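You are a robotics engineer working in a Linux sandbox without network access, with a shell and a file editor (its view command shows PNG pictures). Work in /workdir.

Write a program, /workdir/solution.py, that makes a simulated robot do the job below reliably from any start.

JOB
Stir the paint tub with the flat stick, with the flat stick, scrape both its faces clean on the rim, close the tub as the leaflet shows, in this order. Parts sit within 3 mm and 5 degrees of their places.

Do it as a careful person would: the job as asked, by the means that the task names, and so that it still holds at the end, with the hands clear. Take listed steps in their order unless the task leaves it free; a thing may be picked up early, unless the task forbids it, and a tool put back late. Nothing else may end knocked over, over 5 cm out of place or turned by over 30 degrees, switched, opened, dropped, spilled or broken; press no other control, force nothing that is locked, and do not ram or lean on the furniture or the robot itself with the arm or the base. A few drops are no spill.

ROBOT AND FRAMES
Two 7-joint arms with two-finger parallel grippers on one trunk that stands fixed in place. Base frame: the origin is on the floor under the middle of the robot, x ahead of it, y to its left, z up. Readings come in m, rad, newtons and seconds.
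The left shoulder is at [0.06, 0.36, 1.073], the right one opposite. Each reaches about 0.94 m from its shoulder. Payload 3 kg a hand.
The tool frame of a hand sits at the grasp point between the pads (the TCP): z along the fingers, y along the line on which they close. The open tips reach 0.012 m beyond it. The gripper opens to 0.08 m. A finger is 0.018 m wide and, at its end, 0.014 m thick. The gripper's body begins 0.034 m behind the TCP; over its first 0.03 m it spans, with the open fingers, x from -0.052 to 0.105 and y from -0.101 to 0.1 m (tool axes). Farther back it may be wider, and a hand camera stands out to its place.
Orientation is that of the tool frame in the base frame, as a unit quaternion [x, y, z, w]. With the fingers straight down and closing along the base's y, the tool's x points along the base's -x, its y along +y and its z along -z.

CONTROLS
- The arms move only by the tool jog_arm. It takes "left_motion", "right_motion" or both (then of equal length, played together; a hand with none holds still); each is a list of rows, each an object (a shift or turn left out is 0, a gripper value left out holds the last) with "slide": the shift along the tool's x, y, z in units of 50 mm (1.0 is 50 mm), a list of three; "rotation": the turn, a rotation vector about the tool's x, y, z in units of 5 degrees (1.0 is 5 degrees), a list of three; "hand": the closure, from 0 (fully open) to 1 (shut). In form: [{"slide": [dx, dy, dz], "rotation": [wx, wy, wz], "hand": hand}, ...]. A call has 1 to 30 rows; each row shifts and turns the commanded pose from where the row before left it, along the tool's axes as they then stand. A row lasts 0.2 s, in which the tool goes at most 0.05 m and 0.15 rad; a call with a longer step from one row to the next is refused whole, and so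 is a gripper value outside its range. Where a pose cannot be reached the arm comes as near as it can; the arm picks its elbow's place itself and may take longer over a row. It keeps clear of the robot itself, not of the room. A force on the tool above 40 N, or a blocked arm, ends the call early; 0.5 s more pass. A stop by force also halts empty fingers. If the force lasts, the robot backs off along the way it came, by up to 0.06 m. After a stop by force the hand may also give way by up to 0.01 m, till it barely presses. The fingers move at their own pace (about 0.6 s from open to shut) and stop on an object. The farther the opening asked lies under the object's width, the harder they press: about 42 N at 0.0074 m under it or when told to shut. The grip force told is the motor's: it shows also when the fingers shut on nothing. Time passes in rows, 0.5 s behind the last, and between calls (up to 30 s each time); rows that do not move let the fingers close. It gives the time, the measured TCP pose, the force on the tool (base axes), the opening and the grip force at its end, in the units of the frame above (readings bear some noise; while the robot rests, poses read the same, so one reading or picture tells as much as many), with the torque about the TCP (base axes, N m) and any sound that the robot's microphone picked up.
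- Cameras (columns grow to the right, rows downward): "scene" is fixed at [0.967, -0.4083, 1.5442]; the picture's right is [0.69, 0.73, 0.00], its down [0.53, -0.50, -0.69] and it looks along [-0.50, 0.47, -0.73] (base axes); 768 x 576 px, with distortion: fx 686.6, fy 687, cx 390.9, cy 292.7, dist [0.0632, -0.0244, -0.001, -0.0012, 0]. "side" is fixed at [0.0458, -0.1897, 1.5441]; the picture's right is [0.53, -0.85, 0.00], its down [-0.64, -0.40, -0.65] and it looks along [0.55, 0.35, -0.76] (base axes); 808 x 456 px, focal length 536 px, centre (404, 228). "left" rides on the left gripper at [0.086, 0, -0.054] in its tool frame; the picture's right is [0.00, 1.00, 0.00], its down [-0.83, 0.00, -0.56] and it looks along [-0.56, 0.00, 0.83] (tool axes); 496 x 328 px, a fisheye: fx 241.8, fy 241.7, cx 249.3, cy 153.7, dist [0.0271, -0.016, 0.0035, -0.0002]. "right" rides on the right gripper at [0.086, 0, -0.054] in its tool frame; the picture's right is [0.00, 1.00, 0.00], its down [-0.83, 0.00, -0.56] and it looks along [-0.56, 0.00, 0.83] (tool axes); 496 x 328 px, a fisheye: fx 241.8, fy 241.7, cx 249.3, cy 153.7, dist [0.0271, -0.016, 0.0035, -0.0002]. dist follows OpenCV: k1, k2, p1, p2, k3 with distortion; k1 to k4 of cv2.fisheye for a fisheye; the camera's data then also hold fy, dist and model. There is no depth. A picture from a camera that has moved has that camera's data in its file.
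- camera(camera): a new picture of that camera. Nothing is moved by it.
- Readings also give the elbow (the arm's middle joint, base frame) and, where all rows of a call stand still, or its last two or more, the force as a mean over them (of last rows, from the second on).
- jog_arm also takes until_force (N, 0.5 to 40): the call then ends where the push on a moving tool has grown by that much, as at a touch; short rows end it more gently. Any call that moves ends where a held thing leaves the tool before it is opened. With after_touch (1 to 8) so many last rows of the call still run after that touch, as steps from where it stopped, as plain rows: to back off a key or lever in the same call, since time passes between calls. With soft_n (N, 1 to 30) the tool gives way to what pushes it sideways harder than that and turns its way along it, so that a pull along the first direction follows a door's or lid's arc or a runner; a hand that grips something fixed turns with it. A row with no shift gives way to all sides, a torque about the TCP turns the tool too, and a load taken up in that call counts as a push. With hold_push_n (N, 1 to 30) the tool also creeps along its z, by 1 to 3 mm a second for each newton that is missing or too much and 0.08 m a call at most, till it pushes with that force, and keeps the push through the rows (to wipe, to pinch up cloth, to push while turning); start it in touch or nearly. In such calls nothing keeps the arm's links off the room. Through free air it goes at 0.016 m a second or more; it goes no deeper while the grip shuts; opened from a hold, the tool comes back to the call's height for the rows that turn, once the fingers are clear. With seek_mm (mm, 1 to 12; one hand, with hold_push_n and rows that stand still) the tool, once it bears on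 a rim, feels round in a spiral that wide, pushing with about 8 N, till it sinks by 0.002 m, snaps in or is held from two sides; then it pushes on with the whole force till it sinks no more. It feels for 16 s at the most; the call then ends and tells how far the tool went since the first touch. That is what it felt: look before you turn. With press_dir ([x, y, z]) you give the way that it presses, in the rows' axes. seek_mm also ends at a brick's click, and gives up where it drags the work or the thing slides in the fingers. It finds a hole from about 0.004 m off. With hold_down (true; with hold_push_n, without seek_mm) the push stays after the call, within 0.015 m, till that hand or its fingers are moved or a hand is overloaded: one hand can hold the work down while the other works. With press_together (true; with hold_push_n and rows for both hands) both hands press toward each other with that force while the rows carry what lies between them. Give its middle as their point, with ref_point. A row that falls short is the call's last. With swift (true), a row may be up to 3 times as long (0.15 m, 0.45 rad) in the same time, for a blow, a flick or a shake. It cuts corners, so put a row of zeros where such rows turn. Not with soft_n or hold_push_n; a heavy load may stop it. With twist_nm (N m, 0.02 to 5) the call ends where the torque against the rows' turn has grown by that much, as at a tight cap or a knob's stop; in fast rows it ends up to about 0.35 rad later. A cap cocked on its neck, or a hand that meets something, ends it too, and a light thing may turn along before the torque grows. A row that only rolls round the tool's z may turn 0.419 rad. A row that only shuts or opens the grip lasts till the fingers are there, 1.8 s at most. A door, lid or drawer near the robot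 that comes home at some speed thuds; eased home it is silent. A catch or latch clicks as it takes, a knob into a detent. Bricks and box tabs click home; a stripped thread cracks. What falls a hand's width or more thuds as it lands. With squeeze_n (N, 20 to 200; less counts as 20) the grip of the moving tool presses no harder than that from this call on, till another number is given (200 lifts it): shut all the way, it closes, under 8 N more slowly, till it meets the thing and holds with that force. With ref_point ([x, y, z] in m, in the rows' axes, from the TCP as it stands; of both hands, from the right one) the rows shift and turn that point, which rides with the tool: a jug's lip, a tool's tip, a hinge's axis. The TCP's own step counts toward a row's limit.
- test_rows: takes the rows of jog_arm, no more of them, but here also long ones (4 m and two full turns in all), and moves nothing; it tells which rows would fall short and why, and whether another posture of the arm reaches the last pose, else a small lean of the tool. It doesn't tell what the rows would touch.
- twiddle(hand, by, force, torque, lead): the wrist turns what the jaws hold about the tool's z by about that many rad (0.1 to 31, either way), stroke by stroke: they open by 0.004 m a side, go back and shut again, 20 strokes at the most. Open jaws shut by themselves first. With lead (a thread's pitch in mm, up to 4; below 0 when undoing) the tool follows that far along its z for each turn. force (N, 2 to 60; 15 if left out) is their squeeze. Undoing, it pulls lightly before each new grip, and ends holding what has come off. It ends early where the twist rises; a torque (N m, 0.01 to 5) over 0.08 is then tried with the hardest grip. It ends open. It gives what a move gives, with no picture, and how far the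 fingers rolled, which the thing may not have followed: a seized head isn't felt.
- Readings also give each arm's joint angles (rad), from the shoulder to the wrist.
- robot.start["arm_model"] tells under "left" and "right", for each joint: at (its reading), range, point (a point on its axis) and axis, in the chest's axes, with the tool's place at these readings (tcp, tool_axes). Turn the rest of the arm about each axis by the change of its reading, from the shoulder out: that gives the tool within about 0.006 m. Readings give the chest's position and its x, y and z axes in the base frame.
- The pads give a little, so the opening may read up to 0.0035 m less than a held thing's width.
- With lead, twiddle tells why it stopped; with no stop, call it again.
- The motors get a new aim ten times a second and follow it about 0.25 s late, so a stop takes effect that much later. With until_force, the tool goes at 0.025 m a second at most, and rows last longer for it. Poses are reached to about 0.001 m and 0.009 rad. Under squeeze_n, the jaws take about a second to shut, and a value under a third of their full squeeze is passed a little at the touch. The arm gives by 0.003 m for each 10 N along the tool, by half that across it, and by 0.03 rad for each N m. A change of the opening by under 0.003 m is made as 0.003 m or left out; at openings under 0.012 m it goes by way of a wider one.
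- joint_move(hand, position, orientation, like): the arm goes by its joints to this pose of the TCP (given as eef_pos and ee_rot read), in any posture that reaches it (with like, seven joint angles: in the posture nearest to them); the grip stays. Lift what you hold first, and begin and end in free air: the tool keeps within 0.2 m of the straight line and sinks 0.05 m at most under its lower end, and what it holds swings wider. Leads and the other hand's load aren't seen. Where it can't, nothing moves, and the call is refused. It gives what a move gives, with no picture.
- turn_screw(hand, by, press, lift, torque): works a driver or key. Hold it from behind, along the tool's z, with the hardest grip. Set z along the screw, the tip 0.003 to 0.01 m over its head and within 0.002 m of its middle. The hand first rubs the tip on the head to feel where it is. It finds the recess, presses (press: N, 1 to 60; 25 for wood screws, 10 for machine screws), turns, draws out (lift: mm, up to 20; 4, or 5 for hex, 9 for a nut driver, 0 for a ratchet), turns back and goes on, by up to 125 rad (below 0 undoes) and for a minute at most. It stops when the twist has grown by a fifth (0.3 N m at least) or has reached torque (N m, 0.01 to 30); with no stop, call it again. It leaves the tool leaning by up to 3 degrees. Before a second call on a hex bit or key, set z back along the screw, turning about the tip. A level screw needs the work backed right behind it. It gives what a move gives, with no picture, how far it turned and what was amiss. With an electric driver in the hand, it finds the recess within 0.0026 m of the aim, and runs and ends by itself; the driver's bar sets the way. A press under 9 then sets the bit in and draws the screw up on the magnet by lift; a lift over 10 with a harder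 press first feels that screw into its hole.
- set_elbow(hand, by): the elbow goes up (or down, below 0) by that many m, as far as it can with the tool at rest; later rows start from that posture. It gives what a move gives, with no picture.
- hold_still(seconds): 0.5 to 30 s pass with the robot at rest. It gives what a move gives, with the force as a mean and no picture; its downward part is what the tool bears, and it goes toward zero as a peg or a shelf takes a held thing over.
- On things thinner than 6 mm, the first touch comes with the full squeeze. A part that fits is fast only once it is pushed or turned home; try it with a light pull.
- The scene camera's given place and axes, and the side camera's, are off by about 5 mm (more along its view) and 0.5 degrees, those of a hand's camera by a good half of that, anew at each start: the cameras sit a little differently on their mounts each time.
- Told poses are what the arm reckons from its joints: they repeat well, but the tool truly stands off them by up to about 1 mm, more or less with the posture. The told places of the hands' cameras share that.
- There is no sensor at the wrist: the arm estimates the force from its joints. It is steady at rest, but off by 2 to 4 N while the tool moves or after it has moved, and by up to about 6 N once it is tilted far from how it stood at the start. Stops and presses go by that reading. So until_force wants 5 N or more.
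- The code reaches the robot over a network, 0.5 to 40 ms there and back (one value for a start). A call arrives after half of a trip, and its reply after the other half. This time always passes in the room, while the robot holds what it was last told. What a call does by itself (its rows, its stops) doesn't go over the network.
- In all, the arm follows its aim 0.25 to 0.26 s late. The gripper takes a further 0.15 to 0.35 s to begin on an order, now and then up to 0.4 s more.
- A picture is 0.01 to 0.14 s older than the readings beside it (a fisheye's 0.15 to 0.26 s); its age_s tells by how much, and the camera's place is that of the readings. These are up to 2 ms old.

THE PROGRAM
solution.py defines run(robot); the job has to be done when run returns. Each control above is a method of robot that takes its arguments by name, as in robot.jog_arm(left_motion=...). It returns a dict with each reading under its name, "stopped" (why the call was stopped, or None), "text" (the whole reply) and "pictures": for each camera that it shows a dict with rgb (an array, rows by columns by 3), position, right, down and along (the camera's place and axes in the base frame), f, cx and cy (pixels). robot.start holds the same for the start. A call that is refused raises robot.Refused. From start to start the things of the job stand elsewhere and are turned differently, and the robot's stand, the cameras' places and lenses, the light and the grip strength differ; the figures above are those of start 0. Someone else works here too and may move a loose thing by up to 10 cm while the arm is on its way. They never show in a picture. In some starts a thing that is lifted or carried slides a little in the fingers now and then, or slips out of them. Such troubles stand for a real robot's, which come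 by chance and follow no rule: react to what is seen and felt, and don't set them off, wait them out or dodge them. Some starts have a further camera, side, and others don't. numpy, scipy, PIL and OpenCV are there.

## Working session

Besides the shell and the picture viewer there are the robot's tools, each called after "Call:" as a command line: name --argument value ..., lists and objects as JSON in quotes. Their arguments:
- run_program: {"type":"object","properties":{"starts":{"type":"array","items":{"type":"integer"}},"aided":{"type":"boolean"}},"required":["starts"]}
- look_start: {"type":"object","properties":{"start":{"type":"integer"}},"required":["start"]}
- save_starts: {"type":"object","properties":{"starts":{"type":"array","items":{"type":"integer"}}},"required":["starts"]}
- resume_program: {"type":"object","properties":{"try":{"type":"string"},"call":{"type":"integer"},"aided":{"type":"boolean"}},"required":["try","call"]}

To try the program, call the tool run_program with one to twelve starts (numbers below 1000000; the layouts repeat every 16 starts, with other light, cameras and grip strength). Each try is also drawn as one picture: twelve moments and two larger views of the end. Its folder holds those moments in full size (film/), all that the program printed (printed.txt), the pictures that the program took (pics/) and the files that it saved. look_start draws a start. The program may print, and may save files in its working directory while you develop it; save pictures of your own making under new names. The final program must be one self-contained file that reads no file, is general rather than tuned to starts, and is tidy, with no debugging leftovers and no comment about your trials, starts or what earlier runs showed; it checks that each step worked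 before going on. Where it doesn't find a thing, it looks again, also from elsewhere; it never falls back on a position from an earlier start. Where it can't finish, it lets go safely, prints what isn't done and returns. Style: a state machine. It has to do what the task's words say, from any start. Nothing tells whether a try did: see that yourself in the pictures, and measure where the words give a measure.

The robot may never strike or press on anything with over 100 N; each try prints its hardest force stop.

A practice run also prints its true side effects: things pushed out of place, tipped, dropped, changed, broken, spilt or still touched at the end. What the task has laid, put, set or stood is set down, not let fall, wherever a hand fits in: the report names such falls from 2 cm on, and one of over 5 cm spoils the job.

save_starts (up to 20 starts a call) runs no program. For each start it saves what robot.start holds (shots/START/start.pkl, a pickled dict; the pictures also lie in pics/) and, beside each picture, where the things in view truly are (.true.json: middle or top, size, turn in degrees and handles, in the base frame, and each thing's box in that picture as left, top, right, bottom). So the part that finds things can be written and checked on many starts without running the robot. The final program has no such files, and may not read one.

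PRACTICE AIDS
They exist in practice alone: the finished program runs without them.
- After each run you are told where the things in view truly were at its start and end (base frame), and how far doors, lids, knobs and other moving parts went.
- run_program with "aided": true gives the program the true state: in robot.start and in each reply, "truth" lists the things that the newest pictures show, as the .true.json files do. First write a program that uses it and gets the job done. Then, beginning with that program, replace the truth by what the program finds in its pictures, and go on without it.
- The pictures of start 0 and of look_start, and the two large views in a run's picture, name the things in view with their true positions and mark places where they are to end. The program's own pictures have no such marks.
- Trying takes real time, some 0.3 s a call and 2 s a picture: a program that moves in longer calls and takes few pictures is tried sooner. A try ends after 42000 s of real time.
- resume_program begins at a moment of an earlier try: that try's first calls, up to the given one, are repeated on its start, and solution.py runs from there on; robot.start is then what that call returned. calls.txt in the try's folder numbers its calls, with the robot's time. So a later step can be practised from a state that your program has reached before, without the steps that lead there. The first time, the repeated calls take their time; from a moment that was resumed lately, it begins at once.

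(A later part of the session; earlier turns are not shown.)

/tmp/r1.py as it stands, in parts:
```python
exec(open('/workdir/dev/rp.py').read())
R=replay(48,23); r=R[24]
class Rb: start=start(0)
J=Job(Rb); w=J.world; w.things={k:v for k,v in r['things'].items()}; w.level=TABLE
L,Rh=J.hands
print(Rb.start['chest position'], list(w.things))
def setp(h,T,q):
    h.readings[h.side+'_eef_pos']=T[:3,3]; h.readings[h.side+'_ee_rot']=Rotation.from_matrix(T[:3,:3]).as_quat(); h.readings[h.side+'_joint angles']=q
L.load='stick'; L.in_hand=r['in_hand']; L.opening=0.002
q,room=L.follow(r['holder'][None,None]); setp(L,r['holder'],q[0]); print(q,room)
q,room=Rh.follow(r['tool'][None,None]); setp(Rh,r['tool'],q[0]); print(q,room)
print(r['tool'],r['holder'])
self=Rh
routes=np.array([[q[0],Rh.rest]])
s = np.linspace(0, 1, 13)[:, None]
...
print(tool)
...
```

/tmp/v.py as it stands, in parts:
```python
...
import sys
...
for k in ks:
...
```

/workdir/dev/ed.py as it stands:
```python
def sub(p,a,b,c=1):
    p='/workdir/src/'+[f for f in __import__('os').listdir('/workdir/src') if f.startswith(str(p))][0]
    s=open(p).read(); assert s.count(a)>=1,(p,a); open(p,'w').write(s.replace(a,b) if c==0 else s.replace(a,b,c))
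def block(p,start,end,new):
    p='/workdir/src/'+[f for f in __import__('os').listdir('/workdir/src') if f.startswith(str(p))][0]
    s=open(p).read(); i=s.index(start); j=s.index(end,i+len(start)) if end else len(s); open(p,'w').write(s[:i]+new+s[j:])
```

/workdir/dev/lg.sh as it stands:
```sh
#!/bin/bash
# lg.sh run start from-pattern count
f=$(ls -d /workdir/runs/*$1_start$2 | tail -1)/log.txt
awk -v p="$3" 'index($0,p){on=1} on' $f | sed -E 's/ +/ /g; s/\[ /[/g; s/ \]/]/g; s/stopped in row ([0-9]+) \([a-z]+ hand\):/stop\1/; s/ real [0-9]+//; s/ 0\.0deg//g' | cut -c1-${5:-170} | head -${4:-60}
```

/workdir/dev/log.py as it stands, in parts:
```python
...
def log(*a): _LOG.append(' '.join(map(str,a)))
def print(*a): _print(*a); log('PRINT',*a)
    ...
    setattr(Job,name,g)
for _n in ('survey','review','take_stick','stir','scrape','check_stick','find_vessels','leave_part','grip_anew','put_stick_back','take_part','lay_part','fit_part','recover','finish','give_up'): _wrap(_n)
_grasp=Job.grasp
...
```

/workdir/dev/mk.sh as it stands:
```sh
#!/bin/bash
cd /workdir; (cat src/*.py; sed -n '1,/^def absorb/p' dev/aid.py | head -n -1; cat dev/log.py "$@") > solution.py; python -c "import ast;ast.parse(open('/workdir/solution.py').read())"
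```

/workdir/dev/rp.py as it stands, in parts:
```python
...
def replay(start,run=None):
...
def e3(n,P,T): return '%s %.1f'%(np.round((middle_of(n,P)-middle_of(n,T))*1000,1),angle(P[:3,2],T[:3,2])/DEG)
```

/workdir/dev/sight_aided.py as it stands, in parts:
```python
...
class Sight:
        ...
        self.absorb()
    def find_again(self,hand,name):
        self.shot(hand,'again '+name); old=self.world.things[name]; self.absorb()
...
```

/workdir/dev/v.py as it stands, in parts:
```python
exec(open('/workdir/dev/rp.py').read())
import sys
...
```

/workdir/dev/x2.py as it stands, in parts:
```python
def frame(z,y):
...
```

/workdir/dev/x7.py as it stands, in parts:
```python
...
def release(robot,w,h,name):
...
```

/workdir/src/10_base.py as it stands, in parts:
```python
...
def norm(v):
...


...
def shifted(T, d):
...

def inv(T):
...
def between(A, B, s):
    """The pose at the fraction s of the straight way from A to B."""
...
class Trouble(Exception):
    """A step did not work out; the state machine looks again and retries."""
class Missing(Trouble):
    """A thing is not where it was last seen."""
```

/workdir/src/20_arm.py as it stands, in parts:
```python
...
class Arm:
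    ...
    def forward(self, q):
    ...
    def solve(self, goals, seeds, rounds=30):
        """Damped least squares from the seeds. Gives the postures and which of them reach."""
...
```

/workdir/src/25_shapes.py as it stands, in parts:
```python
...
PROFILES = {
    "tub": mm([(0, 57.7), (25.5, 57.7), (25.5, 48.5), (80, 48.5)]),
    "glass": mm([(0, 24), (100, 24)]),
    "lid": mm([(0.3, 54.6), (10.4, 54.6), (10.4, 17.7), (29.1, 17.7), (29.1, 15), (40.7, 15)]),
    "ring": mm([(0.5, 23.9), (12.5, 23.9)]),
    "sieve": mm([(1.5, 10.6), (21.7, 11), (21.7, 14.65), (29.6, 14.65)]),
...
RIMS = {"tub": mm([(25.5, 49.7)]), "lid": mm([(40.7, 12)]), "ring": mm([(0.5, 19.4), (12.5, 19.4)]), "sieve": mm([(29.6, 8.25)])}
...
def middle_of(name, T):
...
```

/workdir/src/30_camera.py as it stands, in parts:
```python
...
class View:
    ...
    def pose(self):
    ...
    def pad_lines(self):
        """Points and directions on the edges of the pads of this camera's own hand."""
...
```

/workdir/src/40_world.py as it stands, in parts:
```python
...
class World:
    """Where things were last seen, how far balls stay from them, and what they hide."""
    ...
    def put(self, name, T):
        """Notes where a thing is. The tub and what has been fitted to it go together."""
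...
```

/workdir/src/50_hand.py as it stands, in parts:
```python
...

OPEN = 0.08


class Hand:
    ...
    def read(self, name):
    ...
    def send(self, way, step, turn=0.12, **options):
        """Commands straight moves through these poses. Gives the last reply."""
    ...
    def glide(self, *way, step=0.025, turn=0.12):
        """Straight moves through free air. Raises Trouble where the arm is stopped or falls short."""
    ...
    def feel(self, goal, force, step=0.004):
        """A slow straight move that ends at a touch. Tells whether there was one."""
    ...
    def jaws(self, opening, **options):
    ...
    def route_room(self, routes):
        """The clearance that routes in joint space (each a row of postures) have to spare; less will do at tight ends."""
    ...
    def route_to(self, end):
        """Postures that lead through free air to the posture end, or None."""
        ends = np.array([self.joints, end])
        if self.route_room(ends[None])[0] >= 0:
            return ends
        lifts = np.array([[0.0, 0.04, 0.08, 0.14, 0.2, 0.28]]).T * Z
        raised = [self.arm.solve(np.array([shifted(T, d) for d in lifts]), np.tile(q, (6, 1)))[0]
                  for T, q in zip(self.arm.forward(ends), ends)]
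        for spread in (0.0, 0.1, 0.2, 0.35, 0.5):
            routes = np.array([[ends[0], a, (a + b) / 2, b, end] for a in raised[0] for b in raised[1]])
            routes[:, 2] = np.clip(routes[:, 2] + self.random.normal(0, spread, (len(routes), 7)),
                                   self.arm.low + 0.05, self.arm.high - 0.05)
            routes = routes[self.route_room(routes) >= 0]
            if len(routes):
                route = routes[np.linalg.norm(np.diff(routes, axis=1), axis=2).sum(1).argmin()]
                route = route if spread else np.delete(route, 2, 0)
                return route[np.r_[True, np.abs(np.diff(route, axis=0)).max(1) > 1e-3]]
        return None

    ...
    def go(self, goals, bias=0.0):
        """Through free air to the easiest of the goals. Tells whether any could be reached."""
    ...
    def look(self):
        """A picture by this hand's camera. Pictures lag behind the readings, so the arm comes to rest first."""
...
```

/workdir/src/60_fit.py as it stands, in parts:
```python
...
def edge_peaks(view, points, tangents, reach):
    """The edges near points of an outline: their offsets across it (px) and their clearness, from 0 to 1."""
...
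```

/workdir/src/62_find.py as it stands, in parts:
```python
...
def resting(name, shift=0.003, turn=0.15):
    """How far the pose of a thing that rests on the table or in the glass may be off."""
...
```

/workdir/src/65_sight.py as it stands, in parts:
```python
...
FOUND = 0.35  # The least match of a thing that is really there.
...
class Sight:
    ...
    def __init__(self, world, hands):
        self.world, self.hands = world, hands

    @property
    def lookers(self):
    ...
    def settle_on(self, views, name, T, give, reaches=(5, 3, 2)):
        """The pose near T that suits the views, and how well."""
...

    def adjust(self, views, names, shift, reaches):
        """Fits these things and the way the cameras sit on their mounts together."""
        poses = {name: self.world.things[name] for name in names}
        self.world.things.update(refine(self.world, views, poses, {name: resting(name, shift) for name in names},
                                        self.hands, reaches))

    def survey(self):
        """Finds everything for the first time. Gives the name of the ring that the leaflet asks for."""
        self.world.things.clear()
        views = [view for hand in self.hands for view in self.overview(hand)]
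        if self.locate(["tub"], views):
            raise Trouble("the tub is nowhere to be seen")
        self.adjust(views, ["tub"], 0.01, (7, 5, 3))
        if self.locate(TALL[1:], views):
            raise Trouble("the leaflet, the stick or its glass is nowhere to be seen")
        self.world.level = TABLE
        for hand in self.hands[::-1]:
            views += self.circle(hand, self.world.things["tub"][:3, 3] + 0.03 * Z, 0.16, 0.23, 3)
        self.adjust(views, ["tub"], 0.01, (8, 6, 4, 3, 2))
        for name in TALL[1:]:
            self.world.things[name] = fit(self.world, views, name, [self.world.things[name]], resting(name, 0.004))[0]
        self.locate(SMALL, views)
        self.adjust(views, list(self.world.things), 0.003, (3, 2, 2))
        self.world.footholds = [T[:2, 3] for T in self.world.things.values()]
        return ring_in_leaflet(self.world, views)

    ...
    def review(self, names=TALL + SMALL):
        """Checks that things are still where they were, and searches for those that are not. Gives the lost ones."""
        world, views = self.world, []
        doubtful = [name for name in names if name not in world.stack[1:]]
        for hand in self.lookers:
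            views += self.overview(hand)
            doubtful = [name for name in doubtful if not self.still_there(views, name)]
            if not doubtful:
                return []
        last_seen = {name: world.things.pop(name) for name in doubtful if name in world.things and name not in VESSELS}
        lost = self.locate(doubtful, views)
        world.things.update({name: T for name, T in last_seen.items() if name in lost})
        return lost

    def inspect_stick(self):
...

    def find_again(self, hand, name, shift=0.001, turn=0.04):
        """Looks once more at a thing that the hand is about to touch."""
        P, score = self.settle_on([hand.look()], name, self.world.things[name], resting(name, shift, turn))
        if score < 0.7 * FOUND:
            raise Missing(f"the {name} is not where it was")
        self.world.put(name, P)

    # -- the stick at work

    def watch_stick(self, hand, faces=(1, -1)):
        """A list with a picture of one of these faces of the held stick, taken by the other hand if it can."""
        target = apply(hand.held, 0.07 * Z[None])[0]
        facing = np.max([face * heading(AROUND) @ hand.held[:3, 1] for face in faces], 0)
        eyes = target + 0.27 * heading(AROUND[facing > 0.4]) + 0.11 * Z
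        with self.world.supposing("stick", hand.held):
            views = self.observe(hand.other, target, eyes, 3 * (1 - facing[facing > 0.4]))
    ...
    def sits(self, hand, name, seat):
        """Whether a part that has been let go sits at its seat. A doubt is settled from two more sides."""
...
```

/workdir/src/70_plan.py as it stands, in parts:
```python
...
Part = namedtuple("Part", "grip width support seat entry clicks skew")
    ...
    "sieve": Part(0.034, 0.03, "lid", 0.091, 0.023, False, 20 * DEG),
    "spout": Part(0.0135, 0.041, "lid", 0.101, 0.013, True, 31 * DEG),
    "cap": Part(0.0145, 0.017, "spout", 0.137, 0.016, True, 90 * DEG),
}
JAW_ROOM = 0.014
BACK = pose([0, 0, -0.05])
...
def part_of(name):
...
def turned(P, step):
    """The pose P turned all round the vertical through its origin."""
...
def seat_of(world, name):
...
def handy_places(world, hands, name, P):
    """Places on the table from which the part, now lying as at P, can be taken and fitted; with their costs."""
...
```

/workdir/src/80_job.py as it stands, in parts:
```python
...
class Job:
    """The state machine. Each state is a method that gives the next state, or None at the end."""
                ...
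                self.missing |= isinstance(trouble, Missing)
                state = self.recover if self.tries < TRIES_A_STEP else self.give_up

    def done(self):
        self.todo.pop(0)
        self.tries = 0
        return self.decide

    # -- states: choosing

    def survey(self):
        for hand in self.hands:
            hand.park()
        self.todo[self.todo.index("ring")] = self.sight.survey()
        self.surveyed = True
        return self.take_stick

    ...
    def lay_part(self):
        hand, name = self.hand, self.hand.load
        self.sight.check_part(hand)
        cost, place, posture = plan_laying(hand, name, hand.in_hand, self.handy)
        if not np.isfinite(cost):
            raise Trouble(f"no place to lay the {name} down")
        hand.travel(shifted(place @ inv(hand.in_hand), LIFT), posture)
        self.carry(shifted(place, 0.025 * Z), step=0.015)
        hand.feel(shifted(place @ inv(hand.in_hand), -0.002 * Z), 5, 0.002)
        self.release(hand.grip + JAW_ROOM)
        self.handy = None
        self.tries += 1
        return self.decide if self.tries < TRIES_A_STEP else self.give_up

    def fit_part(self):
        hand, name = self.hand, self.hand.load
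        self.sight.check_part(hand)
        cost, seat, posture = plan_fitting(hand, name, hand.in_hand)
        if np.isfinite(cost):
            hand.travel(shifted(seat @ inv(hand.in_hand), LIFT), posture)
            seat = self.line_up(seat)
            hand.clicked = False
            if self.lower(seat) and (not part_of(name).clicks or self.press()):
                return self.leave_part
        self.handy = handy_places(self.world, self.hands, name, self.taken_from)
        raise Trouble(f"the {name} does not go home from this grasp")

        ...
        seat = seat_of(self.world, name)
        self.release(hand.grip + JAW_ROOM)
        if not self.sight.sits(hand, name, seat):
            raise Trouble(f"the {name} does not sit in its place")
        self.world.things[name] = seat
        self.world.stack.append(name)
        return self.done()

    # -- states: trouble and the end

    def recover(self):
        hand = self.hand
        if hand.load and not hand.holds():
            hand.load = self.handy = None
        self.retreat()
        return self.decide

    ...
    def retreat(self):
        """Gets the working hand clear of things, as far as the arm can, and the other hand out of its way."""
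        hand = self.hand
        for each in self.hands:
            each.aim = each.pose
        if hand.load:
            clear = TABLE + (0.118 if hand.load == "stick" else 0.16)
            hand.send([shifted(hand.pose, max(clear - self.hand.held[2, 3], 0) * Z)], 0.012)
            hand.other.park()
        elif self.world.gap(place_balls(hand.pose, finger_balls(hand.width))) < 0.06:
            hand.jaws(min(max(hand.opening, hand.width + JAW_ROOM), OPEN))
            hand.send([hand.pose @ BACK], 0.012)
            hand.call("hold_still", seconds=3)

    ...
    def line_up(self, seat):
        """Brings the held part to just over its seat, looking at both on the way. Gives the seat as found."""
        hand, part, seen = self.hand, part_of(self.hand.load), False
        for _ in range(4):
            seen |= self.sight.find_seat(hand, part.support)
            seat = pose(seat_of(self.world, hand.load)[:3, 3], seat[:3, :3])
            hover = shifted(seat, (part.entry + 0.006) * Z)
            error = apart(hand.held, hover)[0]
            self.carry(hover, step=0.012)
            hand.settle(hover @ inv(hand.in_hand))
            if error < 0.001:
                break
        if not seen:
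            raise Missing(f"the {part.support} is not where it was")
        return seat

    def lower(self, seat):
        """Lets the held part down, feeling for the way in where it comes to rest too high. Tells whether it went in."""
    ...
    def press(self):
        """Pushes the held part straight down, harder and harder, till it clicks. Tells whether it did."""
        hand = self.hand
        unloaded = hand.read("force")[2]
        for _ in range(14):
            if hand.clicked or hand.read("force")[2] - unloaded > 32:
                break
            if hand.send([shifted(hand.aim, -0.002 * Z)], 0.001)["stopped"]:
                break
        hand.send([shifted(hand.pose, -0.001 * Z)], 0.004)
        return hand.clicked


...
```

```bash
cd /workdir; cat > /tmp/e1.py <<'E'
exec(open('/workdir/dev/ed.py').read())
sub(65,'''    def adjust(self, views, names, shift, reaches):
        """Fits these things and the way the cameras sit on their mounts together."""''','''    def adjust(self, views, names, shift, reaches, pads=False):
        """Fits these things and the way the cameras sit on their mounts together, at last by the fingers' pads too."""''')
sub(65,"self.hands, reaches))","self.hands, reaches, pads))")
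sub(65,'''        self.adjust(views, ["tub"], 0.01, (8, 6, 4, 3, 2))
''','''        self.adjust(views, ["tub"], 0.01, (8, 6, 4, 3, 2))
        self.adjust(views, ["tub"], 0.003, (7, 5, 3, 2), pads=True)
''')
sub(65,"0.003, (3, 2, 2))","0.003, (3, 2, 2), pads=True)")
E
python /tmp/e1.py; cat > /tmp/s6.py <<'E'
exec(open('/workdir/dev/rp.py').read())
for s,run,ks in ((48,23,((100,'cap'),(101,'cap'),(102,'cap'),(104,'spout'),(105,'spout'))),(51,23,((56,'sieve'),(57,'sieve'),(58,'sieve'),(59,'sieve'),(62,'lid'),(63,'lid'),(64,'lid')))):
    R=replay(s,run); H={}
    for r in R[::-1]: r['v'].hand=H.setdefault(r['side'],r['h'])
    cams=list(H.values()); vs=[r['v'] for r in R[:12]]; E0={k:h.camera_error for k,h in H.items()}
    w=World(); w.things=dict(R[12]['things']); S=Sight(w,cams)
    S.adjust(vs,['tub'],0.003,(7,5,3,2),True); S.adjust(vs,list(w.things),0.003,(3,2,2),True)
    for k,h in H.items():
        v=[x for x in vs if x.hand is h][0]; M=inv(v.grippers[0][0])@v.told; p,t=v.pad_lines(); o,c,ac=edge_peaks(v,p,t,6); b=(c*np.exp(-o**2/8)).argmax(1); i=np.arange(len(o))
        print(s,k,np.round((M@h.camera_error@inv(E0[k])@inv(M))[:3,3]*1000,1),'pad %.2f'%np.median(np.abs(o[i,b])),np.round(h.camera_error[:3,3]*1000,1))
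    for k,n in ks:
        r=R[k]; T=r['truth'][n]; G=r['things'][n]; G=shifted(G,(middle_of(n,T)-middle_of(n,G))*(X+Y))
        for _ in range(2): G,sc=Sight(r['w'],cams).settle_on([r['v']],n,G,resting(n,0.001,0.02))
        print('  ',k,n,'%.2f'%sc,e3(n,G,T))
E
python /tmp/s6.py
```

```text
48 left [-1.  -0.1 -1.2] pad 0.42 [ 0.2  0.4 -3.8]
48 right [ 0.4  0.9 -0.3] pad 0.48 [-0.3  0.2 -5.2]
   100 cap 0.85 [0.7 0.2 0.1] 88.9
   101 cap 0.60 [0.4 0.3 0.4] 89.3
   102 cap 0.72 [1.4 1.1 0.4] 89.3
   104 spout 0.80 [ 0.2  0.9 -0.5] 0.0
   105 spout 0.47 [ 0.2  0.3 -0.5] 0.0
51 left [ 0.3 -2.3  1.1] pad 0.75 [-1.2 -4.2 -2.7]
51 right [0.2 0.1 1. ] pad 0.35 [-1.8  0.9 -0.7]
   56 sieve 0.71 [0.8 0.2 0. ] 0.0
   57 sieve 0.61 [0.2 2.  0. ] 0.0
   58 sieve 0.71 [-0.1  0.3  0. ] 0.0
   59 sieve 0.64 [ 0.1 -0.6  0. ] 0.0
   62 lid 0.67 [ 1.2  0.1 -0.5] 0.0
   63 lid 0.57 [ 1.3  0.9 -0.5] 0.0
   64 lid 0.59 [ 1.   1.1 -0.5] 0.0
```

```bash
cd /workdir; cat > /tmp/e1.py <<'E'
exec(open('/workdir/dev/ed.py').read())
sub(70,'Part(0.0135,','Part(0.016,'); sub(70,'Part(0.0145,','Part(0.018,')
block(50,'''        for spread in (0.0, 0.1, 0.2, 0.35, 0.5):''','''        return None''','''        pairs = np.array(list(itertools.product(*raised)))
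        middles = pairs.mean(1)
        straight = self.arm.solve(np.array([between(*self.arm.forward(pair), 0.5) for pair in pairs]), middles)[0]
        strays = (straight + self.random.normal(0, spread, straight.shape) for spread in np.linspace(0.1, 0.5, 12))
        for vias in (middles, straight, *strays):
            routes = np.array([[ends[0], a, via, b, end] for (a, b), via in zip(pairs, vias)])
            routes[:, 2] = np.clip(routes[:, 2], self.arm.low + 0.05, self.arm.high - 0.05)
            routes = routes[self.route_room(routes) >= 0]
            if len(routes):
                route = routes[np.linalg.norm(np.diff(routes, axis=1), axis=2).sum(1).argmin()]
                route = np.delete(route, 2, 0) if vias is middles else route
                return route[np.r_[True, np.abs(np.diff(route, axis=0)).max(1) > 1e-3]]
''')
sub(80,'''        if not np.isfinite(cost):
            raise Trouble(f"no place to lay the {name} down")''','''        if not np.isfinite(cost):
            self.handy = None
            raise Trouble(f"no place to lay the {name} down")''')
block(80,'''            if self.lower(seat) and (not''','''    # -- states: trouble and the end''','''            if self.lower(seat):
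                if part_of(name).clicks:
                    self.press()
                self.release(hand.grip + JAW_ROOM)
                return self.check_fit
        if self.tries % 2 or not np.isfinite(cost):
            self.handy = [*handy_places(self.world, self.hands, name, self.taken_from), (5.0, self.taken_from)]
        raise Trouble(f"the {name} does not go in from this grasp")

    def check_fit(self):
        name = self.todo[0]
        if self.hand.clicked:
            return self.fitted()
        if not self.sight.sits(self.hand, name, seat_of(self.world, name)):
            raise Trouble(f"the {name} does not sit in its place")
        return self.push_home if part_of(name).clicks else self.fitted()

    def push_home(self):
        hand, name = self.hand, self.todo[0]
        height, radius = PROFILES[name][-1]
        on_top = frame(seat_of(self.world, name)[:3, 3] + (height + FINGERTIP) * Z, -Z)
        hand.jaws(radius if name in RIMS else 0)
        if not hand.go(turned(shifted(on_top, 0.03 * Z), 30)):
            raise Trouble(f"the {hand.side} hand cannot get over the {name}")
        if not hand.feel(shifted(hand.aim, -0.038 * Z), 8, 0.003):
            raise Trouble(f"the {name} is not on the tub")
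        self.press()
        proud = (hand.pose - on_top)[2, 3]
        hand.glide(hand.aim @ BACK, step=0.012)
        if not hand.clicked and proud > 0.001:
            raise Trouble(f"the {name} does not go home")
        return self.fitted()

''')
sub(80,'''    # -- states: choosing''','''    def fitted(self):
        name = self.todo[0]
        self.world.things[name] = seat_of(self.world, name)
        self.world.stack.append(name)
        return self.done()

    # -- states: choosing''')
sub(80,'else 0.16)','else 0.19)')
sub(80,'''"""Pushes the held part straight down, harder and harder, till it clicks. Tells whether it did."""''','''"""Pushes straight down, harder and harder, till there is a click."""''')
sub(80,'''        hand.send([shifted(hand.pose, -0.001 * Z)], 0.004)
        return hand.clicked
''','''        hand.send([shifted(hand.pose, -0.001 * Z)], 0.004)
''')
sub(50,'OPEN = 0.08\n','OPEN, FINGERTIP = 0.08, 0.012\n')
E
python /tmp/e1.py; sed -i "s/'leave_part'/'check_fit','push_home'/" dev/log.py; grep -n "hold_still" dev/log.py; sed -n '/^def _look/,+1p' dev/log.py
```

```text
def _look(self):
    rep=self.robot.camera(camera=self.side); _note(rep); pic=dict(rep['pictures'][self.side]); v=View(pic,self)
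```

```bash
cd /workdir; sed -i 's/^    rep=self.robot.camera(camera=self.side); _note/    self.call("hold_still",seconds=0.5); rep=self.robot.camera(camera=self.side); _note/' dev/log.py
cat > dev/parts.py <<'E'
_sv=Job.survey
def _sv2(self):
    _sv(self); self.todo=self.todo[3:]; return self.take_part
Job.survey=_sv2
E
cat > dev/nopress.py <<'E'
_pr=Job.press
def _pr2(self):
    if not self.hand.load:
        _pr(self); log('   pressed',self.hand.pose[:3,3],self.hand.clicked,'proud %.4f'%(self.hand.pose[2,3]-seat_of(self.world,self.todo[0])[2,3]-PROFILES[self.todo[0]][-1,0]-FINGERTIP))
Job.press=_pr2
E
python /tmp/r1.py | tail -22; dev/mk.sh dev/parts.py dev/nopress.py
```

```text
 [ 0.409  -0.329   1.2008]
 [ 0.3853 -0.352   1.2137]
 [ 0.3588 -0.3698  1.2261]
 [ 0.3301 -0.3825  1.2382]
 [ 0.3    -0.39    1.25  ]]
[[ 0.7973 -0.3727  0.0029  2.632  -0.6951  0.4608  1.105 ]
 [ 0.6869 -0.4422  0.0184  2.8767 -0.2906  1.3413  0.5027]
 [-0.0162 -0.9725 -0.0562  2.3949 -0.0469  1.7184 -0.0547]]
[[ 0.7973 -0.3727  0.0029  2.632  -0.6951  0.4608  1.105 ]
 [ 0.7373 -0.546   0.1802  2.7881 -0.1203  1.2485  0.5009]
 [-0.0162 -0.9725 -0.0562  2.3949 -0.0469  1.7184 -0.0547]]
[[ 0.7973 -0.3727  0.0029  2.632  -0.6951  0.4608  1.105 ]
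 [ 0.6309 -0.5585  0.2699  2.8567 -0.1802  1.3888  0.0981]
 [-0.014  -0.9228 -0.0532  2.2633 -0.0435  1.8003 -0.056 ]
 [-0.0162 -0.9725 -0.0562  2.3949 -0.0469  1.7184 -0.0547]]
[[ 0.7973 -0.3727  0.0029  2.632  -0.6951  0.4608  1.105 ]
 [ 0.5019 -0.4902 -0.0601  2.8269 -0.2334  1.1883  0.3269]
 [-0.0162 -0.9725 -0.0562  2.3949 -0.0469  1.7184 -0.0547]]
[[ 0.7973 -0.3727  0.0029  2.632  -0.6951  0.4608  1.105 ]
 [ 0.3741 -0.8406 -0.1161  2.8238 -0.1799  1.1221  0.4485]
 [-0.014  -0.9228 -0.0532  2.2633 -0.0435  1.8003 -0.056 ]
 [-0.0162 -0.9725 -0.0562  2.3949 -0.0469  1.7184 -0.0547]]
```

Call:
run_program --starts '[48,64]' --aided true

```text
start 48: the program ran to its end; ended at 566 s after 463 calls; force stops 0; side effects: none; picture: runs/026_start48/film.png
truly, at the start (base frame, m): flat stick middle [0.682, 0.089, 0.849], turned -80.0 degrees; paint tub middle [0.56, 0.018, 0.786], turned 0.0 degrees; purple ring middle [0.409, 0.037, 0.746], turned 7.0 degrees; sieve middle [0.513, 0.142, 0.755], turned -89.0 degrees; tub lid middle [0.416, -0.095, 0.76], turned 171.0 degrees; spout middle [0.774, -0.024, 0.76], turned -125.0 degrees; spout cap middle [0.708, -0.084, 0.748], turned 80.0 degrees; leaflet middle [0.516, 0.347, 0.873], turned -9.0 degrees; drip glass middle [0.685, 0.072, 0.79], turned 10.0 degrees
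truly, at the end (base frame, m): flat stick middle [0.682, 0.089, 0.849], turned -80.0 degrees; paint tub middle [0.56, 0.018, 0.786], turned 0.0 degrees; purple ring middle [0.56, 0.018, 0.836], turned 9.0 degrees; sieve middle [0.561, 0.019, 0.852], turned -97.0 degrees; tub lid middle [0.56, 0.018, 0.839], turned -178.0 degrees; spout middle [0.56, 0.018, 0.873], turned -105.0 degrees; spout cap middle [0.417, -0.096, 0.75], turned -45.0 degrees
Trying again: the spout is not where it was.
Trying again: the spout is not where it was.
Trying again: the spout is not where it was.
Trying again: the spout is not where it was.
Trying again: the spout is not where it was.
Trying again: the spout is not where it was.
Trying again: the spout is not where it was.
Trying again: the spout is not where it was.
Not done: fit the cap

start 64: the program ran to its end; ended at 486 s after 360 calls; force stops 0; side effects: none; picture: runs/026_start64/film.png
truly, at the start (base frame, m): flat stick middle [0.682, 0.089, 0.849], turned -80.0 degrees; paint tub middle [0.56, 0.018, 0.786], turned 0.0 degrees; purple ring middle [0.409, 0.037, 0.746], turned 7.0 degrees; sieve middle [0.513, 0.142, 0.755], turned -89.0 degrees; tub lid middle [0.416, -0.095, 0.76], turned 171.0 degrees; spout middle [0.774, -0.024, 0.76], turned -125.0 degrees; spout cap middle [0.708, -0.084, 0.748], turned 80.0 degrees; leaflet middle [0.516, 0.347, 0.873], turned -9.0 degrees; drip glass middle [0.685, 0.072, 0.79], turned 10.0 degrees
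truly, at the end (base frame, m): flat stick middle [0.682, 0.089, 0.849], turned -80.0 degrees; paint tub middle [0.56, 0.018, 0.786], turned 0.0 degrees; purple ring middle [0.561, 0.018, 0.836], turned 21.0 degrees; sieve middle [0.561, 0.018, 0.852], turned -93.0 degrees; tub lid middle [0.56, 0.018, 0.839], turned -178.0 degrees; spout middle [0.56, 0.018, 0.873], turned -106.0 degrees; spout cap middle [0.56, 0.018, 0.894], turned -68.0 degrees
The paint is stirred, the stick is scraped and the tub is closed.
```

```bash
cd /workdir; grep -A7 "> check_fit" runs/026_start64/log.txt | grep -v "fit #\|review\|take" | sed -E 's/ +/ /g' | cut -c1-150 | head -50; dev/lg.sh 026 48 "> fit_part ['cap']" 40
```

```text
> check_fit ['lid'] t 135.5 real 129
 settle #19 lid 0.68 moved [0.1 0.1 1.4] 0.2deg err [ 0.1 0. -0.1] 0.2deg
> push_home ['lid'] t 136.5 real 130
 l t 141.8 [0.5609 0.018 0.8724] F [ 0.3 -1.3 0.5] w 0.0153 stopped in row 13 (left hand): the force on the to 
 l t 147.4 [0.5604 0.018 0.8711] F [-6.3 2.8 19. ] w 0.0153 ['heard: snap']
 pressed [0.5604 0.0179 0.8712] True proud 0.0005
--
> check_fit ['purple ring'] t 193.1 real 185
 settle #30 purple ring 0.72 moved [ 0.4 -0. 0.6] 0.9deg err [-0.4 -0. -0.4] 0.9deg
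--
> check_fit ['sieve'] t 246.7 real 243
 settle #41 sieve 0.75 moved [ 0.4 -0.3 -0.3] 1.3deg err [-0.6 -0.5 -0.3] 1.3deg
--
> check_fit ['spout'] t 312.9 real 307
 settle #52 spout 0.59 moved [0.4 0.2 1.7] 2.7deg err [0.6 0.9 0.2] 2.7deg
> push_home ['spout'] t 313.9 real 308
 r t 323.4 [0.5611 0.018 0.9117] F [-0.6 0.3 2. ] w 0.0 stopped in row 13 (right hand): the force on the t 
 r t 330.1 [0.561 0.0182 0.9102] F [-2.4 -2.5 22.1] w 0.0 ['heard: snap']
 pressed [0.5609 0.0182 0.9103] True proud 0.0005
--
> check_fit ['cap'] t 463.5 real 464
 settle #74 cap 0.53 moved [ 0.5 -0.7 0.4] 0.6deg err [ 0.5 -0.1 -1.1] 0.6deg
> push_home ['cap'] t 464.5 real 465
 r t 472.9 [0.5602 0.0186 0.9176] F [-0.3 1.6 2.1] w 0.0 stopped in row 13 (right hand): the force on the t 
 r t 479.6 [0.5602 0.0187 0.9163] F [-5.4 -2.4 22. ] w 0.0 ['heard: snap']
 pressed [0.5601 0.0185 0.9165] True proud 0.0011
> finish [] t 482.2 real 492
PRINT The paint is stirred, the stick is scraped and the tub is closed.
> fit_part ['cap'] t 376.3
 settle #61 cap 0.44 moved [-0. -0.1 0.1] err [0.1 -1.3 -0.3] 101.3deg
 fit #61 cap 0.48 [0.7073 -0.0954 0.8178] err [0.3 -1.2 -0.2] 101.3deg
 held #61 was 0.44 err [0.1 -1.1 -0.4] 101.3deg 
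 settle #62 cap 0.48 moved [0.3 -0.1 -0.2] err [0.8 -0.8 -0.8] 1.0deg
 fit #62 cap 0.52 [0.5603 0.017 0.9521] err [0.3 -1. -1.4] 1.0deg
 held #62 was 0.48 err [0.5 -0.7 -0.6] 1.0deg 
 settle #62 spout 0.00 moved [0. 0. 0.] err [0. -0.4 -0.5]
 settle #63 cap 0.42 moved [0.3 -0.1 -0.2] err [0.5 -0.5 -0.6] 1.0deg
 fit #63 cap 0.47 [0.5607 0.0183 0.9037] err [0.7 0.2 -1.8] 1.0deg
 held #63 was 0.40 err [0.1 -0.4 -0.4] 1.0deg 
 settle #63 spout -0.20 moved [-0.3 0. 0.] err [-0.3 -0.3 -0.5]
PRINT Trying again: the spout is not where it was.
> recover ['cap'] t 387.9
> find_vessels ['cap'] t 389.1
 fit #64-66 glass 0.54 [0.6867 0.0717 0.74] err [1.7 -0.3 0.]
 fit #64-66 tub 0.57 [0.5607 0.0176 0.746] err [0.7 -0.4 0.]
> fit_part ['cap'] t 403.7
 settle #67 cap 0.50 moved [0.5 -0.1 -0.3] err [0.3 -0.4 -0.8] 1.0deg
 fit #67 cap 0.49 [0.5601 0.0179 0.9292] err [0.1 -0.2 -1.3] 1.0deg
 held #67 was 0.48 err [-0.2 -0.3 -0.5] 1.0deg 
 settle #68 cap 0.52 moved [0.2 -0.2 -0.2] err [0.4 -0.6 -1.1] 1.0deg
 fit #68 cap 0.53 [0.5601 0.0175 0.9521] err [0.1 -0.5 -1.4] 1.0deg
 held #68 was 0.52 err [0.2 -0.4 -0.9] 1.0deg 
 settle #68 spout 0.00 moved [0. 0. 0.] err [0. -0.4 -0.5]
 settle #69 cap 0.39 moved [0.1 -0.4 -0.2] err [-0.1 -0.8 -0.9] 0.9deg
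 fit #69 cap 0.45 [0.5603 0.0182 0.9032] err [0.3 0.2 -2.3] 0.9deg
 held #69 was 0.39 err [-0.2 -0.4 -0.7] 0.9deg 
 settle #69 spout -0.18 moved [0. -0.3 0.] err [0.1 -0.7 -0.5]
PRINT Trying again: the spout is not where it was.
> recover ['cap'] t 410.4
> find_vessels ['cap'] t 411.5
 fit #70-72 glass 0.53 [0.6864 0.0714 0.74] err [1.4 -0.6 0.]
 fit #70-72 tub 0.59 [0.5607 0.0174 0.746] err [0.7 -0.6 0.]
> fit_part ['cap'] t 426.2
 settle #73 cap 0.52 moved [0.2 -0.3 -0.2] err [0.3 -0.8 -1.] 1.0deg
 fit #73 cap 0.53 [0.5601 0.0173 0.9289] err [0.1 -0.7 -1.6] 1.0deg
 held #73 was 0.53 err [0.1 -0.6 -0.8] 1.0deg 
 settle #74 cap 0.49 moved [0.1 -0.1 -0.1] err [0.3 -0.9 -0.6] 1.0deg
 fit #74 cap 0.50 [0.5602 0.0171 0.9526] err [0.2 -0.9 -0.9] 1.0deg
```

```bash
cd /workdir; dev/lg.sh 026 48 "> take_part ['cap']" 8; python dev/v.py 48 26 "[62,63,50]"
```

```text
> take_part ['cap'] t 350.9
 fit #57-58 cap 0.82 [0.71 -0.074 0.7484] err [0.3 -0.1 0.4] 179.7deg
 hollowness 0.133
 hollowness 0.790
 take right cost 2.96 lean 90 skew 0 roll 0 
 settle #59 cap 0.80 moved [0.5 0.2 0.] 0.8deg err [0.7 0.1 0.4] 0.5deg
 settle #60 cap 0.77 moved [-0. 0.2 0.] 0.2deg err [0.7 0.2 0.4] 0.7deg
 width 0.0162 grip 30.7
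```

View /workdir/my/m.png

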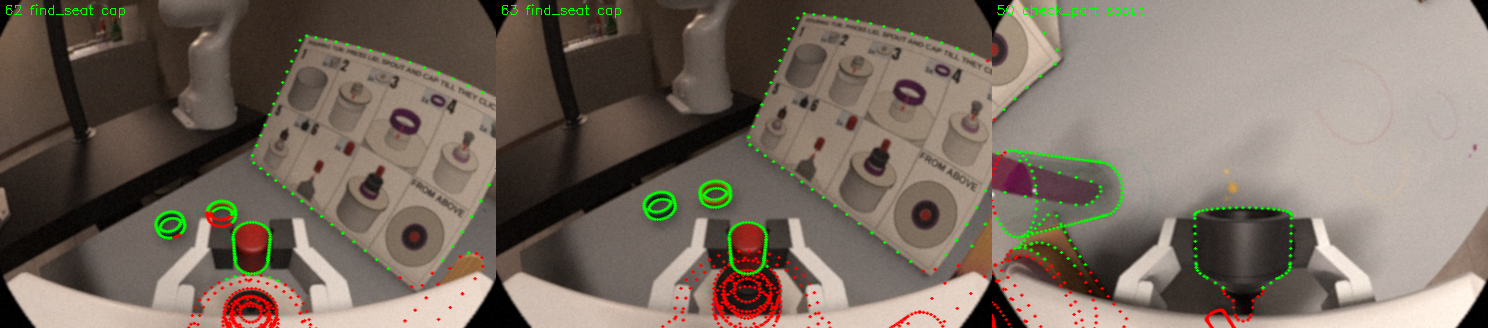

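```bash
cd /workdir; cat > /tmp/e1.py <<'E'
exec(open('/workdir/dev/ed.py').read())
sub(80,'''        proud = (hand.pose - on_top)[2, 3]
''','')
sub(80,"if not hand.clicked and proud > 0.001:","if not hand.clicked:")
sub(80,'''        on_top = frame(seat_of(self.world, name)[:3, 3] + (height + FINGERTIP) * Z, -Z)
''','''        over = frame(seat_of(self.world, name)[:3, 3] + (height + FINGERTIP + 0.03) * Z, -Z)
''')
sub(80,"turned(shifted(on_top, 0.03 * Z), 30)","turned(over, 30)")
sub(80,"does not go home","does not click home")
sub(65,'''        self.world, self.hands = world, hands
''','''        self.world, self.hands = world, hands
        self.missed = {}
''')
sub(65,'''        world.things.update({name: T for name, T in last_seen.items() if name in lost})
''','''        world.things.update({name: T for name, T in last_seen.items() if name in lost})
        self.missed = {name: T for name, T in self.missed.items() if name not in lost}
''')
block(65,'''    def find_again(''','''    # -- the stick at work''','''    def miss(self, name):
        """Reports that a picture lacks a thing, unless a search has confirmed its place since the last such report."""
        before, self.missed[name] = self.missed.get(name), self.world.things[name]
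        if before is None or norm(middle_of(name, before) - middle_of(name, self.missed[name])) > 0.005:
            raise Missing(f"the {name} is not seen where it was")

    def find_again(self, hand, name, shift=0.001, turn=0.04):
        """Looks once more at a thing that the hand is about to touch."""
        P, score = self.settle_on([hand.look()], name, self.world.things[name], resting(name, shift, turn))
        if score < 0.7 * FOUND:
            self.miss(name)
        else:
            self.world.put(name, P)

''')
sub(80,'''            raise Missing(f"the {part.support} is not where it was")
''','''            self.sight.miss("tub")
''')
E
python /tmp/e1.py; dev/mk.sh
```

```text
(no output)
```

Call:
run_program --starts '[65,66,67,68,69,70,71,72]' --aided true

```text
start 65: the program ran to its end; ended at 808 s after 519 calls; force stops 0; side effects: none; picture: runs/027_start65/film.png
truly, at the start (base frame, m): flat stick middle [0.61, 0.157, 0.849], turned -89.0 degrees; paint tub middle [0.51, 0.018, 0.786], turned 0.0 degrees; purple ring middle [0.426, 0.146, 0.746], turned 44.0 degrees; sieve middle [0.66, -0.087, 0.755], turned -91.0 degrees; tub lid middle [0.349, -0.099, 0.76], turned -83.0 degrees; spout middle [0.807, -0.066, 0.76], turned 177.0 degrees; spout cap middle [0.773, 0.062, 0.748], turned 60.0 degrees; leaflet middle [0.451, 0.318, 0.873], turned 5.0 degrees; drip glass middle [0.61, 0.14, 0.79], turned 1.0 degrees
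truly, at the end (base frame, m): flat stick middle [0.61, 0.155, 0.846], turned -95.0 degrees; paint tub middle [0.511, 0.018, 0.786], turned 0.0 degrees; purple ring middle [0.511, 0.018, 0.836], turned 7.0 degrees; sieve middle [0.51, 0.018, 0.852], turned -77.0 degrees; tub lid middle [0.511, 0.018, 0.839], turned -52.0 degrees; spout middle [0.511, 0.018, 0.873], turned -75.0 degrees; spout cap middle [0.511, 0.018, 0.894], turned -156.0 degrees
The paint is stirred, the stick is scraped and the tub is closed.

start 66: the program ran to its end; ended at 900 s after 565 calls; force stops 0; side effects: none; picture: runs/027_start66/film.png
truly, at the start (base frame, m): flat stick middle [0.797, 0.105, 0.849], turned -73.0 degrees; paint tub middle [0.66, 0.068, 0.786], turned 0.0 degrees; purple ring middle [0.779, -0.059, 0.746], turned 153.0 degrees; sieve middle [0.667, -0.057, 0.755], turned -94.0 degrees; tub lid middle [0.466, -0.066, 0.76], turned 112.0 degrees; spout middle [0.511, 0.087, 0.76], turned 61.0 degrees; spout cap middle [0.545, 0.163, 0.748], turned -99.0 degrees; leaflet middle [0.674, 0.381, 0.873], turned 12.0 degrees; yellow ring middle [0.475, 0.183, 0.746], turned 0.0 degrees; drip glass middle [0.802, 0.089, 0.79], turned 17.0 degrees; green ring middle [0.435, 0.103, 0.746], turned 0.0 degrees
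truly, at the end (base frame, m): flat stick middle [0.795, 0.105, 0.846], turned -67.0 degrees; paint tub middle [0.661, 0.067, 0.786], turned 0.0 degrees; purple ring middle [0.661, 0.067, 0.836], turned 179.0 degrees; sieve middle [0.661, 0.067, 0.852], turned -78.0 degrees; tub lid middle [0.661, 0.067, 0.839], turned 138.0 degrees; spout middle [0.661, 0.067, 0.873], turned 128.0 degrees; spout cap middle [0.661, 0.067, 0.894], turned 92.0 degrees
The paint is stirred, the stick is scraped and the tub is closed.

start 67: the program ran to its end; ended at 972 s after 631 calls; force stops 0; side effects: none; picture: runs/027_start67/film.png
truly, at the start (base frame, m): flat stick middle [0.681, 0.022, 0.849], turned -122.0 degrees; paint tub middle [0.51, 0.018, 0.786], turned 0.0 degrees; purple ring middle [0.617, 0.128, 0.746], turned 34.0 degrees; sieve middle [0.808, 0.065, 0.755], turned -97.0 degrees; tub lid middle [0.342, -0.081, 0.76], turned 127.0 degrees; spout middle [0.543, -0.126, 0.76], turned 156.0 degrees; spout cap middle [0.729, -0.057, 0.748], turned -135.0 degrees; leaflet middle [0.458, 0.345, 0.873], turned -5.0 degrees; drip glass middle [0.672, 0.007, 0.79], turned -32.0 degrees; yellow ring middle [0.325, 0.133, 0.746], turned 0.0 degrees
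truly, at the end (base frame, m): flat stick middle [0.681, 0.023, 0.847], turned -113.0 degrees; paint tub middle [0.511, 0.018, 0.786], turned -1.0 degrees; purple ring middle [0.511, 0.018, 0.836], turned 47.0 degrees; sieve middle [0.511, 0.019, 0.852], turned -93.0 degrees; tub lid middle [0.511, 0.018, 0.839], turned 124.0 degrees; spout middle [0.511, 0.018, 0.873], turned 127.0 degrees; spout cap middle [0.511, 0.018, 0.894], turned -116.0 degrees
Trying again: the left hand was stopped: stopped in row 5 (left hand): the held thing left the tool; the commanded pose is now the measured one.
The paint is stirred, the stick is scraped and the tub is closed.

start 68: the program ran to its end; ended at 827 s after 536 calls; force stops 0; side effects: none; picture: runs/027_start68/film.png
truly, at the start (base frame, m): flat stick middle [0.793, 0.121, 0.849], turned -89.0 degrees; paint tub middle [0.61, 0.118, 0.786], turned 0.0 degrees; purple ring middle [0.549, 0.231, 0.746], turned 130.0 degrees; sieve middle [0.615, 0.002, 0.755], turned -155.0 degrees; tub lid middle [0.415, -0.008, 0.76], turned -122.0 degrees; spout middle [0.81, 0.01, 0.76], turned -135.0 degrees; spout cap middle [0.575, -0.062, 0.748], turned -178.0 degrees; leaflet middle [0.591, 0.434, 0.873], turned 1.0 degrees; yellow ring middle [0.425, 0.233, 0.746], turned 0.0 degrees
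truly, at the end (base frame, m): flat stick middle [0.793, 0.121, 0.847], turned -90.0 degrees; paint tub middle [0.611, 0.118, 0.786], turned 1.0 degrees; purple ring middle [0.611, 0.118, 0.836], turned 122.0 degrees; sieve middle [0.612, 0.118, 0.852], turned -140.0 degrees; tub lid middle [0.611, 0.118, 0.839], turned -125.0 degrees; spout middle [0.611, 0.118, 0.873], turned -165.0 degrees; spout cap middle [0.611, 0.118, 0.894], turned 81.0 degrees
Trying again: the cap is not where it was.
The paint is stirred, the stick is scraped and the tub is closed.

start 69: the program ran to its end; ended at 897 s after 547 calls; force stops 0; side effects: none; picture: runs/027_start69/film.png
truly, at the start (base frame, m): flat stick middle [0.647, -0.044, 0.849], turned -93.0 degrees; paint tub middle [0.51, 0.018, 0.786], turned 0.0 degrees; purple ring middle [0.389, -0.043, 0.746], turned 96.0 degrees; sieve middle [0.735, 0.012, 0.755], turned 51.0 degrees; tub lid middle [0.529, -0.123, 0.76], turned 87.0 degrees; spout middle [0.816, -0.049, 0.76], turned -123.0 degrees; spout cap middle [0.428, 0.114, 0.748], turned 17.0 degrees; leaflet middle [0.558, 0.335, 0.873], turned 15.0 degrees; drip glass middle [0.646, -0.062, 0.79], turned -3.0 degrees
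truly, at the end (base frame, m): flat stick middle [0.648, -0.045, 0.845], turned -98.0 degrees; paint tub middle [0.51, 0.018, 0.786], turned 0.0 degrees; purple ring middle [0.51, 0.017, 0.836], turned 115.0 degrees; sieve middle [0.51, 0.017, 0.852], turned 64.0 degrees; tub lid middle [0.51, 0.018, 0.839], turned 98.0 degrees; spout middle [0.85, 0.012, 0.756], turned -16.0 degrees; spout cap middle [0.428, 0.114, 0.748], turned 17.0 degrees
Trying again: the spout is not where it was.
Trying again: no hand can take the spout where it lies.
Trying again: no hand can take the spout where it lies.
Trying again: no hand can take the spout where it lies.
Trying again: no hand can take the spout where it lies.
Trying again: no hand can take the spout where it lies.
Trying again: no hand can take the spout where it lies.
Trying again: no hand can take the spout where it lies.
Not done: fit the spout, fit the cap

start 70: the program ran to its end; ended at 799 s after 515 calls; force stops 0; side effects: none; picture: runs/027_start70/film.png
truly, at the start (base frame, m): flat stick middle [0.785, 0.066, 0.849], turned -84.0 degrees; paint tub middle [0.61, 0.018, 0.786], turned 0.0 degrees; purple ring middle [0.473, 0.012, 0.746], turned -171.0 degrees; sieve middle [0.549, 0.163, 0.755], turned -96.0 degrees; tub lid middle [0.563, -0.122, 0.76], turned -63.0 degrees; spout middle [0.778, -0.113, 0.76], turned 31.0 degrees; spout cap middle [0.775, 0.164, 0.748], turned 142.0 degrees; leaflet middle [0.564, 0.309, 0.873], turned 2.0 degrees; drip glass middle [0.787, 0.049, 0.79], turned 6.0 degrees; yellow ring middle [0.425, 0.133, 0.746], turned 0.0 degrees
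truly, at the end (base frame, m): flat stick middle [0.785, 0.066, 0.848], turned -88.0 degrees; paint tub middle [0.611, 0.018, 0.786], turned 1.0 degrees; purple ring middle [0.611, 0.018, 0.836], turned -157.0 degrees; sieve middle [0.611, 0.018, 0.852], turned -111.0 degrees; tub lid middle [0.611, 0.018, 0.839], turned -50.0 degrees; spout middle [0.611, 0.018, 0.873], turned 115.0 degrees; spout cap middle [0.611, 0.018, 0.894], turned -150.0 degrees
Trying again: no hand can take the cap where it lies.
The paint is stirred, the stick is scraped and the tub is closed.

start 71: the program ran to its end; ended at 820 s after 538 calls; force stops 0; side effects: none; picture: runs/027_start71/film.png
truly, at the start (base frame, m): flat stick middle [0.672, 0.07, 0.849], turned -61.0 degrees; paint tub middle [0.56, 0.118, 0.786], turned 0.0 degrees; purple ring middle [0.469, 0.233, 0.746], turned 56.0 degrees; sieve middle [0.568, 0.242, 0.755], turned 176.0 degrees; tub lid middle [0.42, 0.04, 0.76], turned 0.0 degrees; spout middle [0.641, 0.248, 0.76], turned -46.0 degrees; spout cap middle [0.575, -0.042, 0.748], turned -149.0 degrees; leaflet middle [0.563, 0.429, 0.873], turned 2.0 degrees; drip glass middle [0.68, 0.054, 0.79], turned 29.0 degrees; yellow ring middle [0.375, 0.233, 0.746], turned 0.0 degrees
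truly, at the end (base frame, m): flat stick middle [0.671, 0.07, 0.847], turned -62.0 degrees; paint tub middle [0.561, 0.119, 0.786], turned 2.0 degrees; purple ring middle [0.561, 0.118, 0.836], turned 39.0 degrees; sieve middle [0.561, 0.119, 0.852], turned 149.0 degrees; tub lid middle [0.561, 0.119, 0.839], turned 43.0 degrees; spout middle [0.561, 0.119, 0.873], turned 98.0 degrees; spout cap middle [0.561, 0.119, 0.894], turned 105.0 degrees
The paint is stirred, the stick is scraped and the tub is closed.

start 72: the program ran to its end; ended at 887 s after 570 calls; force stops 0; side effects: none; picture: runs/027_start72/film.png
truly, at the start (base frame, m): flat stick middle [0.775, 0.228, 0.849], turned -70.0 degrees; paint tub middle [0.66, 0.118, 0.786], turned 0.0 degrees; purple ring middle [0.562, 0.223, 0.746], turned 123.0 degrees; sieve middle [0.817, 0.046, 0.755], turned -10.0 degrees; tub lid middle [0.565, -0.058, 0.76], turned 39.0 degrees; spout middle [0.695, 0.206, 0.76], turned -159.0 degrees; spout cap middle [0.698, -0.045, 0.748], turned 19.0 degrees; leaflet middle [0.662, 0.434, 0.873], turned 12.0 degrees; yellow ring middle [0.475, 0.233, 0.746], turned 0.0 degrees; drip glass middle [0.781, 0.212, 0.79], turned 20.0 degrees; green ring middle [0.435, 0.153, 0.746], turned 0.0 degrees
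truly, at the end (base frame, m): flat stick middle [0.776, 0.228, 0.845], turned -72.0 degrees; paint tub middle [0.661, 0.118, 0.786], turned -1.0 degrees; purple ring middle [0.661, 0.118, 0.836], turned 110.0 degrees; sieve middle [0.661, 0.117, 0.852], turned -14.0 degrees; tub lid middle [0.661, 0.118, 0.839], turned 50.0 degrees; spout middle [0.661, 0.118, 0.873], turned 90.0 degrees; spout cap middle [0.661, 0.118, 0.894], turned -120.0 degrees
Trying again: the purple ring is not where it was.
The paint is stirred, the stick is scraped and the tub is closed.
```

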